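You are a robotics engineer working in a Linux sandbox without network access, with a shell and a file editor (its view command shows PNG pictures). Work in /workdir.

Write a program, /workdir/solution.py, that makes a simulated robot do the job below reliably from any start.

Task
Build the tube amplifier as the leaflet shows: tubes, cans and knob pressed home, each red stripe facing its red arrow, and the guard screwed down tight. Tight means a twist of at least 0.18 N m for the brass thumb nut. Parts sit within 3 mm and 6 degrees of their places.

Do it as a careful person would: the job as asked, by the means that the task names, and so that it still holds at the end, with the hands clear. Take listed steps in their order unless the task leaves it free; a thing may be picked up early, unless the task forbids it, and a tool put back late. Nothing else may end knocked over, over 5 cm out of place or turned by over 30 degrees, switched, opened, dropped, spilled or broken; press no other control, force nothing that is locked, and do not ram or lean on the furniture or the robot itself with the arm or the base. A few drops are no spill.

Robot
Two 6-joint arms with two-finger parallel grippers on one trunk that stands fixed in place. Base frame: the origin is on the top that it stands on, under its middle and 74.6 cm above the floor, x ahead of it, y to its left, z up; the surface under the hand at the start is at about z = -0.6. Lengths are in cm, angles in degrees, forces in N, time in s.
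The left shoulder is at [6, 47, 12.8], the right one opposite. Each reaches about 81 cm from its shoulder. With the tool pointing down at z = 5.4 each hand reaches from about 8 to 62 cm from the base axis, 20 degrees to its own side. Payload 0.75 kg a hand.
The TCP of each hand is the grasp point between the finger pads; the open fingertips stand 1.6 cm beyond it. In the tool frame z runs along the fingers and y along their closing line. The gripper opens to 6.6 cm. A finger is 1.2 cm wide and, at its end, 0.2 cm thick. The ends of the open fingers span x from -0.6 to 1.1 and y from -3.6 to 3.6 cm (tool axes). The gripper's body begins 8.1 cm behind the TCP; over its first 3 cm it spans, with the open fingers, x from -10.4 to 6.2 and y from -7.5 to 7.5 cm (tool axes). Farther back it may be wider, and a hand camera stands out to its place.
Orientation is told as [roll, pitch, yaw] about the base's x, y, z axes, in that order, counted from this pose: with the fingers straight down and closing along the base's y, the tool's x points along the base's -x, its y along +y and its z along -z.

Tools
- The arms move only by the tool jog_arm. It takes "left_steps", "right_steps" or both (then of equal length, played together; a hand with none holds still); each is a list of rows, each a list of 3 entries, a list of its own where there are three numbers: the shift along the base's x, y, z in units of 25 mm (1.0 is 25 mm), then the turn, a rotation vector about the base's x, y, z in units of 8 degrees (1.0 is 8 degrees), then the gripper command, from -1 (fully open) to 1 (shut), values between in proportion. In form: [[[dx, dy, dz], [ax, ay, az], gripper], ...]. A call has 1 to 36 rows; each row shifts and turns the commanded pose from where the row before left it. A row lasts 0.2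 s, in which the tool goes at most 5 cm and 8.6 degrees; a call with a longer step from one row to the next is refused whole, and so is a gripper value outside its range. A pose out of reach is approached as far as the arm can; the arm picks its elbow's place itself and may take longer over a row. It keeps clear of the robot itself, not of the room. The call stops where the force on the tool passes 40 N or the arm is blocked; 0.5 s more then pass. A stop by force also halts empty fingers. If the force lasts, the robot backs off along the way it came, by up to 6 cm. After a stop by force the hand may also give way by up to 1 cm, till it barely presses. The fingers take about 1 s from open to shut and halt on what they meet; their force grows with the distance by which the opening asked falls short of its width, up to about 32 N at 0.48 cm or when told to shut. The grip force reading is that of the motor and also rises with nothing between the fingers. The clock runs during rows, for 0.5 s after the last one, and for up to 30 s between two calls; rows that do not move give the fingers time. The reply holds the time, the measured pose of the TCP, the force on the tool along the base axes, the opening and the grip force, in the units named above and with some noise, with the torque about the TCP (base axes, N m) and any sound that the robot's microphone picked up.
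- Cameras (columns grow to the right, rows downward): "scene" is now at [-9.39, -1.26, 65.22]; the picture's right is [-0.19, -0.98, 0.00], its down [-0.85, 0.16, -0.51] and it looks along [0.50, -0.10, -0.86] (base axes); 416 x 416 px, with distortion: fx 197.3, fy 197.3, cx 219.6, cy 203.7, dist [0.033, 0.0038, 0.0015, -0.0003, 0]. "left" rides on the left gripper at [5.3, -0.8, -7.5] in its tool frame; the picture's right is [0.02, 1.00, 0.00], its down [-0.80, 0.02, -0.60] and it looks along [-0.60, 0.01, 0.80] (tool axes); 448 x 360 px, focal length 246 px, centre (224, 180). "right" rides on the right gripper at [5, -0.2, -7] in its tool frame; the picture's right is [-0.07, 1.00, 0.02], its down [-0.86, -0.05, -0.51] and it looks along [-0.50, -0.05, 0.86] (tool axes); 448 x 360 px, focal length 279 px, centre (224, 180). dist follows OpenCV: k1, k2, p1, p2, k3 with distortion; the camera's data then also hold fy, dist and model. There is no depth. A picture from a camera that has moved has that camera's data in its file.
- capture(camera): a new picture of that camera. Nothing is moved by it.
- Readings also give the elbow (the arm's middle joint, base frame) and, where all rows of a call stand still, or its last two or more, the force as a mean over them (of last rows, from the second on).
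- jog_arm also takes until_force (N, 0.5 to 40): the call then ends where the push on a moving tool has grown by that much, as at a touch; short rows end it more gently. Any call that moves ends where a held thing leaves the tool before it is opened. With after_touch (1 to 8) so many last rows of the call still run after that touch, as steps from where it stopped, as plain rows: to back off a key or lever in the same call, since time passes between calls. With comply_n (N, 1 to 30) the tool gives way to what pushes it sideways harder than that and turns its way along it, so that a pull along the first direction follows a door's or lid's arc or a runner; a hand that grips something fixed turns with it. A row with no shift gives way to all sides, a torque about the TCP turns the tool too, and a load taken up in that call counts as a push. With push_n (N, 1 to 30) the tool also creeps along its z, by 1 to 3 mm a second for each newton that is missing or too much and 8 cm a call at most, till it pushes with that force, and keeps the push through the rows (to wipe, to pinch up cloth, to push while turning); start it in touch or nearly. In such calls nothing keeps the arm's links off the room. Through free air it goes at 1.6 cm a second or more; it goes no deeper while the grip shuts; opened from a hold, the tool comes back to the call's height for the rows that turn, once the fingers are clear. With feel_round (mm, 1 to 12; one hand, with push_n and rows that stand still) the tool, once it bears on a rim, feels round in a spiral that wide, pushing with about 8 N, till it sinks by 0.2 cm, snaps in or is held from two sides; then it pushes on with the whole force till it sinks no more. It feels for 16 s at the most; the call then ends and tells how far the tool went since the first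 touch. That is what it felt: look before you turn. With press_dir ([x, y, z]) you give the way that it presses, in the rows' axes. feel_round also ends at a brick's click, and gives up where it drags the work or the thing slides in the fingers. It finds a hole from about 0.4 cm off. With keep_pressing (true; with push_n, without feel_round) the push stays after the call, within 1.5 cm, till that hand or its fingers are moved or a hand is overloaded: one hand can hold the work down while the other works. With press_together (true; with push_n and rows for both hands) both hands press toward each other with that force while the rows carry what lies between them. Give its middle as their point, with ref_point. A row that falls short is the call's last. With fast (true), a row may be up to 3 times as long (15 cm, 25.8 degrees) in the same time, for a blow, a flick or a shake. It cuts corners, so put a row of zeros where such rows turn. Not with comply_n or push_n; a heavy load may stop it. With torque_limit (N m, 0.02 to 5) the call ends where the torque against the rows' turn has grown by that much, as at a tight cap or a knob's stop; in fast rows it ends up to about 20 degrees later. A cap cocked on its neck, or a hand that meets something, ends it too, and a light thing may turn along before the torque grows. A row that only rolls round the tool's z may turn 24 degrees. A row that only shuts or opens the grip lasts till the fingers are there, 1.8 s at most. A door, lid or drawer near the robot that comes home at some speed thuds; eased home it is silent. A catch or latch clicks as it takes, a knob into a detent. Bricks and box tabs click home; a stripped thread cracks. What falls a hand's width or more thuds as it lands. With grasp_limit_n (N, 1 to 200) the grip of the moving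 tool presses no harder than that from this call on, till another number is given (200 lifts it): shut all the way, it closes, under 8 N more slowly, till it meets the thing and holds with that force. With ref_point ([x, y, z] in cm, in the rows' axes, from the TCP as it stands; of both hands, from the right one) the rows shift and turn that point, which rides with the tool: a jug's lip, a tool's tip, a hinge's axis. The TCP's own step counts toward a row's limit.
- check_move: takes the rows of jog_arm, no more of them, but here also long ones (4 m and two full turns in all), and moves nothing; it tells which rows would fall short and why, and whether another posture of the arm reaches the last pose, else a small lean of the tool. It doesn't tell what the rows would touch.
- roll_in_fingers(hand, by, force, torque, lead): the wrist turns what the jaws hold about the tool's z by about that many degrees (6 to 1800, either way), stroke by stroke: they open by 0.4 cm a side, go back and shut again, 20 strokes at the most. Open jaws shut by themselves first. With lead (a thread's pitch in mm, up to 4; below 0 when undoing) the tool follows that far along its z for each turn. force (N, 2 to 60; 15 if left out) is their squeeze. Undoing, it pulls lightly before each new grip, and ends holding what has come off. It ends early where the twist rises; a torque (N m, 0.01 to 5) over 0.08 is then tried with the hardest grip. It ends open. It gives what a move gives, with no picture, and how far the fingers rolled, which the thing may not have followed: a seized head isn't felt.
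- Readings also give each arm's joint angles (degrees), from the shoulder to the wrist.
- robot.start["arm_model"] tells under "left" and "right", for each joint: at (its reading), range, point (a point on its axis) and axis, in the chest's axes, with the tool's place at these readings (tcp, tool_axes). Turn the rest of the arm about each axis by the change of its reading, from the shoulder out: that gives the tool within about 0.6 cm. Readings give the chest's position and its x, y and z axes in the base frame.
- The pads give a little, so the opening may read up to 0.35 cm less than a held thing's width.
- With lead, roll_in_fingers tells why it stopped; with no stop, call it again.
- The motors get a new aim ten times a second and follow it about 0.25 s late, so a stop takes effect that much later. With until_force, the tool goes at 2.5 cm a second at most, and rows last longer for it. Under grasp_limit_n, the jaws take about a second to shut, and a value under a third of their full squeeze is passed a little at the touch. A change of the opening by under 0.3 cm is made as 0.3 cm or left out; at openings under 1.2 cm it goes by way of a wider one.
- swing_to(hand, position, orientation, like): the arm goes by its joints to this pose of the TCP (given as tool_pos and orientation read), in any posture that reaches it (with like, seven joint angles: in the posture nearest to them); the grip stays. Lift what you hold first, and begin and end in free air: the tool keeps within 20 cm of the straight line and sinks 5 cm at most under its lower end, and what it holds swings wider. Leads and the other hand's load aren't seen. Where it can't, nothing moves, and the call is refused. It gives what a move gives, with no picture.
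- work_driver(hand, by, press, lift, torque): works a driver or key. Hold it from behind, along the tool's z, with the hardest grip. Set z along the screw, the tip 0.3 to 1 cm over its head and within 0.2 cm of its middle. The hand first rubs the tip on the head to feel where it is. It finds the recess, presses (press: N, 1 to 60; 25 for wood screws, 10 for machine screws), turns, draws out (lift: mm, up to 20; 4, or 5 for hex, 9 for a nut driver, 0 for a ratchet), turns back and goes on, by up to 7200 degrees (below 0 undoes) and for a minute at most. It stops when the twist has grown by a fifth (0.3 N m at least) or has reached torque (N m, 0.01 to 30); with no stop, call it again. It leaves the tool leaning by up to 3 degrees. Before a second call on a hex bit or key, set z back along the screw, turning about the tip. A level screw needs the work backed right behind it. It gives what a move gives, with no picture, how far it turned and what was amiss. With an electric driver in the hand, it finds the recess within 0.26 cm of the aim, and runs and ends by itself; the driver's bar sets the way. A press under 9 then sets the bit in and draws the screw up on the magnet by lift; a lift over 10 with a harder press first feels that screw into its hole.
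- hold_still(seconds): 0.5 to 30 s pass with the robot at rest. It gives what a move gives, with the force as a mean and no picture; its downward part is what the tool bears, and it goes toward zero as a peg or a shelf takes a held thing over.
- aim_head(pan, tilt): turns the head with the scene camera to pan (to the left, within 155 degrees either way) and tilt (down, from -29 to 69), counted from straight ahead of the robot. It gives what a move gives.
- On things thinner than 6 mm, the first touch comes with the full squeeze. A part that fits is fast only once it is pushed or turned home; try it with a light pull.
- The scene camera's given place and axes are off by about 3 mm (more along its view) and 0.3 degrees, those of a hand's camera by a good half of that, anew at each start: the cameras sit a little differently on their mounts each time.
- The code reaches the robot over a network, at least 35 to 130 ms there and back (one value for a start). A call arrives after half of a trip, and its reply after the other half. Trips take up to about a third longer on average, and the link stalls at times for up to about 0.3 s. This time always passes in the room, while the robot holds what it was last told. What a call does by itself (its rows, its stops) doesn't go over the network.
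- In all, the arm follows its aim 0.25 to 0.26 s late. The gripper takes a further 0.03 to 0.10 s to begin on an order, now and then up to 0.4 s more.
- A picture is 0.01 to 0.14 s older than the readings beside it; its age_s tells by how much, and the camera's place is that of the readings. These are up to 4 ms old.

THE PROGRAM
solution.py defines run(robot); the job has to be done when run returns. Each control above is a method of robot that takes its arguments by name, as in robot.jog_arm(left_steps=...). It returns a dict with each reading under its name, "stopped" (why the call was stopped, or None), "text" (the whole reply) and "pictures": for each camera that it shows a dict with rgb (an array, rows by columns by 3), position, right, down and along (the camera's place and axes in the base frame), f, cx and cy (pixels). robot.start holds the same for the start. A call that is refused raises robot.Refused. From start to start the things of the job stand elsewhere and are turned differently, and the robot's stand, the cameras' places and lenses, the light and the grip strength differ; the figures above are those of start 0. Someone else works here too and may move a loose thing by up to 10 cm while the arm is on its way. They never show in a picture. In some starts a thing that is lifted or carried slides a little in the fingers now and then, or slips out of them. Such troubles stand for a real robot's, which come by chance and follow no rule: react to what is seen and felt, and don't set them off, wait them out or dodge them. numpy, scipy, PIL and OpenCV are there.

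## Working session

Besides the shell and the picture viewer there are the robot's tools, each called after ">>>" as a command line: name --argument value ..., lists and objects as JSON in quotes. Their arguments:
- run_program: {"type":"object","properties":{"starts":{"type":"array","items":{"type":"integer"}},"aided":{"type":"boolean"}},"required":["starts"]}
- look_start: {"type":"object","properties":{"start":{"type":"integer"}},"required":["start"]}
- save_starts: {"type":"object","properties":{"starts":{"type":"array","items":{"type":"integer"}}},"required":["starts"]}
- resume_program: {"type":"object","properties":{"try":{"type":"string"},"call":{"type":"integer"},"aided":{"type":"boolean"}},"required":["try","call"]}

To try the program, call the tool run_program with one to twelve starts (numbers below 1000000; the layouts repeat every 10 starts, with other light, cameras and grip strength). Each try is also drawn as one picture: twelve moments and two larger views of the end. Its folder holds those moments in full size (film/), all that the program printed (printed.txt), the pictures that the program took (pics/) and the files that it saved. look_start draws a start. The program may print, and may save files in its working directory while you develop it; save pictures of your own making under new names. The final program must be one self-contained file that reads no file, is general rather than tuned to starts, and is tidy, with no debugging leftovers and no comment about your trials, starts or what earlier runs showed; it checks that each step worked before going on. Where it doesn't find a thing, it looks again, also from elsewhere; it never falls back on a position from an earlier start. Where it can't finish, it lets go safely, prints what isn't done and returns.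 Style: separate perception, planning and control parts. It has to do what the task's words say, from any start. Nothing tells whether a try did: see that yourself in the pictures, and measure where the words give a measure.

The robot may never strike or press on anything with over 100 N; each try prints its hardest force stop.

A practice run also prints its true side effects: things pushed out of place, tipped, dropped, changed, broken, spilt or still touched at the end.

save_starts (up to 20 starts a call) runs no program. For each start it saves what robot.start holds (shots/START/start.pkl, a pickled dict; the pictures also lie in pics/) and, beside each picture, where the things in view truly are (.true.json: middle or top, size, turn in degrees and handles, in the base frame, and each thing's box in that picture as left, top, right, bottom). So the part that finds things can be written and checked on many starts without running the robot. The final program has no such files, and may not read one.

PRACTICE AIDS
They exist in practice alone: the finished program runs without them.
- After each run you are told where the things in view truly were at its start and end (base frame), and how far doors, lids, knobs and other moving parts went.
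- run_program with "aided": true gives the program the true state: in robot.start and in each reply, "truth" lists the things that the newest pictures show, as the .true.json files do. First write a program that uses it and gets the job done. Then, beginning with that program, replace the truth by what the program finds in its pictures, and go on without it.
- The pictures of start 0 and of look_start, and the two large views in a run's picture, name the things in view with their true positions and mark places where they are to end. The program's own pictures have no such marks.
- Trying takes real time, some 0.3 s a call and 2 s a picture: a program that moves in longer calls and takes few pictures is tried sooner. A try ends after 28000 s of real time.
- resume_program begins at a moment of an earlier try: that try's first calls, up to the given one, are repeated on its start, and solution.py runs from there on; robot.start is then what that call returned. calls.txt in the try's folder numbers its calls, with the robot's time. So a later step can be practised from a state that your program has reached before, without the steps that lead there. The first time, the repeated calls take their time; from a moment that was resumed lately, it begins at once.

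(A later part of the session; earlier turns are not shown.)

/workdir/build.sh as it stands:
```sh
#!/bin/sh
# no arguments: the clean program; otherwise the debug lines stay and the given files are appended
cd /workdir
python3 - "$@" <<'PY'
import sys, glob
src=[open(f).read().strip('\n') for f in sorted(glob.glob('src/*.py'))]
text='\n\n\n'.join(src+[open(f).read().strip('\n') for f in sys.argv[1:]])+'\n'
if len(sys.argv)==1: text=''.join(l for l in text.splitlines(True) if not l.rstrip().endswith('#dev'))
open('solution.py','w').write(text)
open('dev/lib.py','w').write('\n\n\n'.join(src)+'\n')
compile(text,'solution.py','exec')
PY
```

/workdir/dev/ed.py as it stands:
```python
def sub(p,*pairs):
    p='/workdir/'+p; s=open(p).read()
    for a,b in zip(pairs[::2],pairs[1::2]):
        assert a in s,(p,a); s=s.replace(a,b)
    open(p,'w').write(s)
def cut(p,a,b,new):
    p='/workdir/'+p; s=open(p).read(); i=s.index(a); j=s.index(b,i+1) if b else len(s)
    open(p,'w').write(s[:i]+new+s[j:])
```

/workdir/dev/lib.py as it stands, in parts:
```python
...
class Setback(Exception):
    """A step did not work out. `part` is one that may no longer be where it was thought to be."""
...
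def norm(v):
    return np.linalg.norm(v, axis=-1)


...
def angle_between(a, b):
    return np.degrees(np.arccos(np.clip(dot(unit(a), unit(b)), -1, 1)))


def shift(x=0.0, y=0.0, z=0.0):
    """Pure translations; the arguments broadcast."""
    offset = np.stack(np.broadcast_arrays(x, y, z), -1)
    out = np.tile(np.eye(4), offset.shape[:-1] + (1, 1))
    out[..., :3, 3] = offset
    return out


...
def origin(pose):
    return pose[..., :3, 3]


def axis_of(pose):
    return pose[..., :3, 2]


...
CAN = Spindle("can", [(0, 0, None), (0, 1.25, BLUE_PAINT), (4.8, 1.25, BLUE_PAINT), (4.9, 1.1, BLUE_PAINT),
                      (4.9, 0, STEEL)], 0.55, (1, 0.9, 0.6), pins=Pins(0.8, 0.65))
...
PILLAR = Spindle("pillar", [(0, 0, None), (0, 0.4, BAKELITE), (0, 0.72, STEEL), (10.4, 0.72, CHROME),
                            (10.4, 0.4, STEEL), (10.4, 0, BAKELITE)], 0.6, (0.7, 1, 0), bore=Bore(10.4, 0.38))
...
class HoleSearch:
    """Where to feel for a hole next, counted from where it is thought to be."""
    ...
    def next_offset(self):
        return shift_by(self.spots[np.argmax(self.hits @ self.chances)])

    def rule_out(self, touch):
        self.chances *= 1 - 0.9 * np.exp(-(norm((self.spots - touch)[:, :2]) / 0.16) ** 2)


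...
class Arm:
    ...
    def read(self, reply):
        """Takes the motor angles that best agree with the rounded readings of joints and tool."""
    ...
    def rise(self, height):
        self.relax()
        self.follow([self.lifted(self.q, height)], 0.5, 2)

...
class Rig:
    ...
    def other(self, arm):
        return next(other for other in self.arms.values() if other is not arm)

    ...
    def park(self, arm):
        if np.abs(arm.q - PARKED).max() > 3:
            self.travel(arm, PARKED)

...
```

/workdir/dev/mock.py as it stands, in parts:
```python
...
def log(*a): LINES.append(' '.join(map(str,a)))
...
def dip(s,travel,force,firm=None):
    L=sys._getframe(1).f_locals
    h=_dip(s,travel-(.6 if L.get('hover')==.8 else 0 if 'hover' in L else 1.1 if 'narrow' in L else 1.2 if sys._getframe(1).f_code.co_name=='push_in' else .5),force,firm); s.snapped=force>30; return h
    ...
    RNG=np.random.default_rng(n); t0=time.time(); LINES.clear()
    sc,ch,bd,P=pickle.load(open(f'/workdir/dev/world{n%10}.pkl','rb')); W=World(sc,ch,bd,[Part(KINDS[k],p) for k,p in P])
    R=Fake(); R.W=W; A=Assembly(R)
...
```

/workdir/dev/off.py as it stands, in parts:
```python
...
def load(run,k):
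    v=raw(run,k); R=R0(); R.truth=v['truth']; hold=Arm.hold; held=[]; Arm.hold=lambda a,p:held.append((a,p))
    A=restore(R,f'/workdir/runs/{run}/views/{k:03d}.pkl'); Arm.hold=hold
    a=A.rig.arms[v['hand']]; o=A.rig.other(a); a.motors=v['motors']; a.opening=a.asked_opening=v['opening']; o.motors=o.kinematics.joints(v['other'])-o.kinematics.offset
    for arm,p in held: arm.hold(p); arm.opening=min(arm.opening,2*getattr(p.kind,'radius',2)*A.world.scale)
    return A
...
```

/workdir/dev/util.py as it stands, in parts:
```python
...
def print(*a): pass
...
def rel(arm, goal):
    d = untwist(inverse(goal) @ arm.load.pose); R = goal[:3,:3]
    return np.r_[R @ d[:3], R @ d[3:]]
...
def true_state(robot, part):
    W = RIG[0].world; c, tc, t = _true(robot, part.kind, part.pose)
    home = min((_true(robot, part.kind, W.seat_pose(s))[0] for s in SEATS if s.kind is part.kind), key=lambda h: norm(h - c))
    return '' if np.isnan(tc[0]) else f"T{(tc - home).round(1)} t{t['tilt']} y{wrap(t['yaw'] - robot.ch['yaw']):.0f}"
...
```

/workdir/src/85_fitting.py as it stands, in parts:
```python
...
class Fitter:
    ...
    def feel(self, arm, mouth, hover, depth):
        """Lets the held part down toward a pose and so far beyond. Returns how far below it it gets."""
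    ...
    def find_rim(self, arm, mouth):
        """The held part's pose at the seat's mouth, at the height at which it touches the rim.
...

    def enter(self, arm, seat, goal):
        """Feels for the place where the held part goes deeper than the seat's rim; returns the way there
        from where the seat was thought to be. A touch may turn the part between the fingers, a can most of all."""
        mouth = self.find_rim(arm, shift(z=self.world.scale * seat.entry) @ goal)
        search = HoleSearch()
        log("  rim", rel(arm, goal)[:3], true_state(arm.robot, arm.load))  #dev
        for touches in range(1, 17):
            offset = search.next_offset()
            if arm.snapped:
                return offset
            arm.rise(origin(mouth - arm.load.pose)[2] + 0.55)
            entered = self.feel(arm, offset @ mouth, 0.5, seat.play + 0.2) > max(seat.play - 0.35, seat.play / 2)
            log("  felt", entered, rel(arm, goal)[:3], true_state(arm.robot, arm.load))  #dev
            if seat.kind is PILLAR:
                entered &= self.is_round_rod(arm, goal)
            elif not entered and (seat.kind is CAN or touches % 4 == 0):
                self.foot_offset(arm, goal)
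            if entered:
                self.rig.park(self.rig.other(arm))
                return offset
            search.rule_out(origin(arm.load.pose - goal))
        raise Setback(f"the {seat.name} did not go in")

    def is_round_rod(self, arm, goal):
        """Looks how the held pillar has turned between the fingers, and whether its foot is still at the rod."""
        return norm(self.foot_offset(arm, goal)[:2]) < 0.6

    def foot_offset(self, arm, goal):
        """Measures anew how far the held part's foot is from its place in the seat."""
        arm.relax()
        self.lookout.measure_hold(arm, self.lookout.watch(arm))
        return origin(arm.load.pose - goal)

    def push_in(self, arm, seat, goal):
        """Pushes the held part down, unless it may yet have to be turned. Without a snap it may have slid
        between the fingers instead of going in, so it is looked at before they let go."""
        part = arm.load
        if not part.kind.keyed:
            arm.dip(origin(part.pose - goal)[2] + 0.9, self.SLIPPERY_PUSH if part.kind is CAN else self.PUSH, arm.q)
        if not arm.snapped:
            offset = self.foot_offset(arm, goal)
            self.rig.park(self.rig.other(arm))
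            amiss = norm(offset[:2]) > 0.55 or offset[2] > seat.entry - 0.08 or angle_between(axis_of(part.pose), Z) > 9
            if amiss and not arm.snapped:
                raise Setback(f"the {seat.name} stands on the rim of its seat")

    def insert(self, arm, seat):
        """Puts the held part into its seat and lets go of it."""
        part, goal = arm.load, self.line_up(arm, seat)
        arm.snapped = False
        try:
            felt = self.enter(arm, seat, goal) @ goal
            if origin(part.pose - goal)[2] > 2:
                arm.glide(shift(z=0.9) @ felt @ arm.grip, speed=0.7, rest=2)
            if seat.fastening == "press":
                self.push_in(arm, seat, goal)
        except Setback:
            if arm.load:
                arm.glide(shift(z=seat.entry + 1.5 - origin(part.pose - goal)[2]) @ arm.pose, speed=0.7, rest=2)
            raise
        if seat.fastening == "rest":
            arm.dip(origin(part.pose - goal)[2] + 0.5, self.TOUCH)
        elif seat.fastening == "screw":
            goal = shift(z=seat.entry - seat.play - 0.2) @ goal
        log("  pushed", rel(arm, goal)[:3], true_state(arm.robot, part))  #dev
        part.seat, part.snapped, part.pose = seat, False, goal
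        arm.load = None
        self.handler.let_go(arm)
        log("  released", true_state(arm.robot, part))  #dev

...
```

```bash
cd /workdir; python3 - <<'E'
import glob,re,numpy as np
rows=[]
for d in sorted(glob.glob('runs/02[5-9]_*')+glob.glob('runs/03[03]_*')+glob.glob('runs/04[789]_*')):
    try: L=open(d+'/log.txt').read().split('\n')
    except: continue
    sec=None;n=0
    for l in L:
        if l.startswith('=='): sec='large' in l
        if not sec: continue
        m=re.match(r'\s*(rim|felt True|felt False) \[(.*?)\] T\[(.*?)\] t(\d+)',l)
        if m:
            z=float(m[2].split()[2]); T=[float(x) for x in m[3].split()]
            if m[1]=='rim': rim=z; rt=T[2]; n=0
            else: n+=1; rows.append((round(rim-z,2),m[1][5],T[2],round(float(np.hypot(*T[:2])),1),int(m[4]),n,rim,rt,d[5:8]+d[14:]))
rows=[r for r in rows if r[-1]!='048100']
print(len(rows), 'entered depths', np.percentile([r[0] for r in rows if r[1]=='T'],[0,5,10,25,50,100]))
for r in sorted(rows):
    if r[1]=='T' and (r[0]<.47 or r[2]>.45 or r[3]>.25) or r[1]=='F' and (r[0]>.12 or r[2]<.6): print(r)
E
```

```text
193 entered depths [-0.46   0.346  0.56   0.6    0.68   0.8  ]
(-0.46, 'T', 0.9, 0.6, 25, 1, -0.27, 0.4, '048101')
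(-0.02, 'T', 1.0, 0.5, 10, 1, -0.21, 0.9, '02734')
(0.0, 'T', 0.2, 0.1, 1, 6, 0.15, 0.2, '02842')
(0.08, 'T', 0.8, 0.3, 5, 1, -0.03, 0.9, '02735')
(0.14, 'F', 0.8, 0.2, 0, 1, 0.86, 0.9, '03393')
(0.14, 'F', 0.9, 0.3, 14, 2, 1.06, 1.0, '03073')
(0.2, 'F', 0.1, 0.0, 0, 1, 0.79, 0.2, '02739')
(0.21, 'F', 0.7, 0.1, 1, 1, 0.73, 0.9, '03388')
(0.21, 'F', 0.9, 0.4, 1, 5, 0.96, 0.9, '03071')
(0.22, 'F', 0.6, 0.0, 0, 1, 0.91, 0.8, '03075')
(0.27, 'T', 0.5, 0.1, 1, 1, 1.0, 0.8, '02967')
(0.27, 'T', 0.6, 0.1, 1, 1, 0.99, 0.9, '03072')
(0.3, 'T', 0.6, 0.0, 1, 1, 1.09, 0.9, '02730')
(0.3, 'T', 0.6, 0.1, 0, 2, 0.97, 0.9, '02952')
(0.6, 'T', 0.3, 0.3, 4, 1, 1.23, 1.0, '03070')
(0.64, 'T', 0.3, 0.4, 7, 1, 1.0, 1.0, '049100')
(0.68, 'T', 0.2, 0.5, 8, 15, 1.06, 1.0, '03073')
```

```bash
cd /workdir; python3 - <<'E'
import sys; sys.path.insert(0,'/workdir/dev')
from ed import *
cut('src/85_fitting.py','    def enter(self','    def is_round_rod(self','''    def enter(self, arm, seat, goal):
        """Feels for the place where the held part goes deeper than the seat's rim. Returns the way there from
        where the seat was thought to be, and whether the part has plainly sunk in. A touch may turn it
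        between the fingers, a can most of all."""
        expected = shift(z=self.world.scale * seat.entry) @ goal
        mouth, search = self.find_rim(arm, expected), HoleSearch()
        log("  rim", rel(arm, goal)[:3], true_state(arm.robot, arm.load))  #dev
        for touches in range(1, 17):
            offset = search.next_offset()
            if arm.snapped:
                return offset, True
            arm.rise(origin(mouth - arm.load.pose)[2] + 0.55)
            depth = self.feel(arm, offset @ mouth, 0.5, seat.play + 0.2)
            entered = depth > max(seat.play - 0.35, seat.play / 2)
            log("  felt", entered, rel(arm, goal)[:3], true_state(arm.robot, arm.load))  #dev
            if seat.kind is PILLAR:
                entered &= self.is_round_rod(arm, goal)
            elif not entered and (seat.kind is CAN or touches % 4 == 0):
                self.foot_offset(arm, goal)
            if entered:
                self.rig.park(self.rig.other(arm))
                return offset, mouth is not expected and depth > seat.play and touches < 4
            search.rule_out(origin(arm.load.pose - goal))
        raise Setback(f"the {seat.name} did not go in")

''')
cut('src/85_fitting.py','    def push_in(self','    def insert(self','''    def push_in(self, arm, seat, goal, sunk):
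        """Pushes the held part down, unless it may yet have to be turned. It may have slid between the fingers
        instead of going in, so in doubt it is looked at before they let go."""
        part = arm.load
        if not part.kind.keyed:
            arm.dip(origin(part.pose - goal)[2] + 0.9, self.SLIPPERY_PUSH if part.kind is CAN else self.PUSH, arm.q)
        if not (arm.snapped or part.kind.keyed and sunk):
            offset = self.foot_offset(arm, goal)
            self.rig.park(self.rig.other(arm))
            amiss = norm(offset[:2]) > 0.55 or offset[2] > seat.entry - 0.08 or angle_between(axis_of(part.pose), Z) > 9
            if amiss and not arm.snapped:
                raise Setback(f"the {seat.name} stands on the rim of its seat")

''')
sub('src/85_fitting.py','''            felt = self.enter(arm, seat, goal) @ goal
''','''            offset, sunk = self.enter(arm, seat, goal)
''','shift(z=0.9) @ felt @ arm.grip','shift(z=0.9) @ offset @ goal @ arm.grip','self.push_in(arm, seat, goal)\n','self.push_in(arm, seat, goal, sunk)\n')
E
./build.sh && python3 dev/lint.py; sed -n '/def insert/,/def secure/p' src/85_fitting.py; grep -B12 -A8 "felt True.*t7" runs/049_start100/log.txt | cut -c1-170; ./build.sh dev/util.py dev/e13.py && (timeout 560 python3 dev/mock.py 0 & timeout 560 python3 dev/mock.py 3; wait) | cut -c1-400; ./build.sh
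```

```text
unused local skin 642 {'eye'}
3079 lines; over 120: 0 max 120
triple blanks []
    def insert(self, arm, seat):
        """Puts the held part into its seat and lets go of it."""
        part, goal = arm.load, self.line_up(arm, seat)
        arm.snapped = False
        try:
            offset, sunk = self.enter(arm, seat, goal)
            if origin(part.pose - goal)[2] > 2:
                arm.glide(shift(z=0.9) @ offset @ goal @ arm.grip, speed=0.7, rest=2)
            if seat.fastening == "press":
                self.push_in(arm, seat, goal, sunk)
        except Setback:
            if arm.load:
                arm.glide(shift(z=seat.entry + 1.5 - origin(part.pose - goal)[2]) @ arm.pose, speed=0.7, rest=2)
            raise
        if seat.fastening == "rest":
            arm.dip(origin(part.pose - goal)[2] + 0.5, self.TOUCH)
        elif seat.fastening == "screw":
            goal = shift(z=seat.entry - seat.play - 0.2) @ goal
        log("  pushed", rel(arm, goal)[:3], true_state(arm.robot, part))  #dev
        part.seat, part.snapped, part.pose = seat, False, goal
        arm.load = None
        self.handler.let_go(arm)
        log("  released", true_state(arm.robot, part))  #dev

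    def secure(self, part):
    stripe 0.15 []
    stripe 0.59 [[1.3 1. ]]
    readings [-1.33  0.  ]
INJECT -130
    hold 99 [-0.43 -0.   -0.01 -0.12  7.83 -0.  ] 0.0 0.3 0.2 0.57 2 err [-0.1  0.   0.   0.4] [-0.3  0.   0.   1.7]
  seating cost 0.9
    chassis [-0.01 -0.01 -0.02  0.01 -0.01 -0.  ] 0.94 139 C[41.1, -12.3] 102.0 W[ 40.8 -12.2   5.4] 101.6
  hover T[0.1 0.7 1.7] t6 y130
    dip 0:70/0 3:69/0 6:70/0  i -1 [-1. -3. 11.]
  rim [-0.17  0.56  1.  ] T[0.1 0.7 1. ] t6 y130
  hover T[0.3 0.1 1.5] t6 y130
    dip 0:24/0 2:24/0 1:66/0 0:114/0  i 0 [-4. -3.  0.]
  felt True [0.13 0.05 0.36] T[0.4 0.2 0.3] t7 y130
    hold 102 [-0.01 -0.01 -0.05  0.06  0.29 -0.  ] 0.0 0.47 0.0 0.62 2 err [-0.3  0.  -0.1 -6.7] [-0.3  0.  -0.1 -6.8]
  pushed [0.12 0.09 0.41] T[0.4 0.2 0.3] t7 y130
  released T[-0.  -0.   0.2] t0 y142
    from right [ 8.55 -5.25 17.1 ]
    stripe 0.09 []
  standing 180.0 T[-0.  -0.   0.2] t0 y142
  pick 0.4 right 0@[0.0,0.0,5.9] 5.1 [40.75 -9.34  6.37]
  at [ 0.02  0.01 -0.13  0.13  0.16 -0.06]
3: caP4.7H.H... caP6.9H... laP4.3H.H..... laP5.1H.H..... smP5.4H.H... smP9.2H.H... knP0.4... piP0.8.. piP0.9.. guP0.5.. thP1.0..S['left', '270.0', '0'] thP1.2..S['left', '270.0', '0'] | 1096 1708 cpu 57
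0: caP3.7H... caP4.0H... laP2.4H......P0.4 laP2.4H..... smP2.7H... smP4.8H... knP2.5DP0.6... piP0.7.. piP1.2.. guP0.4.. thP1.0..S['right', '270.0', '0'] thP1.9..S['right', '105.0', '6'] | 1072 1691 cpu 59
```

```bash
cd /workdir; ./build.sh; cp solution.py dev/solution_050.py; rm -rf dev/src_050; cp -r src dev/src_050; grep -c "#dev\|log(" solution.py
```

```text
0
```

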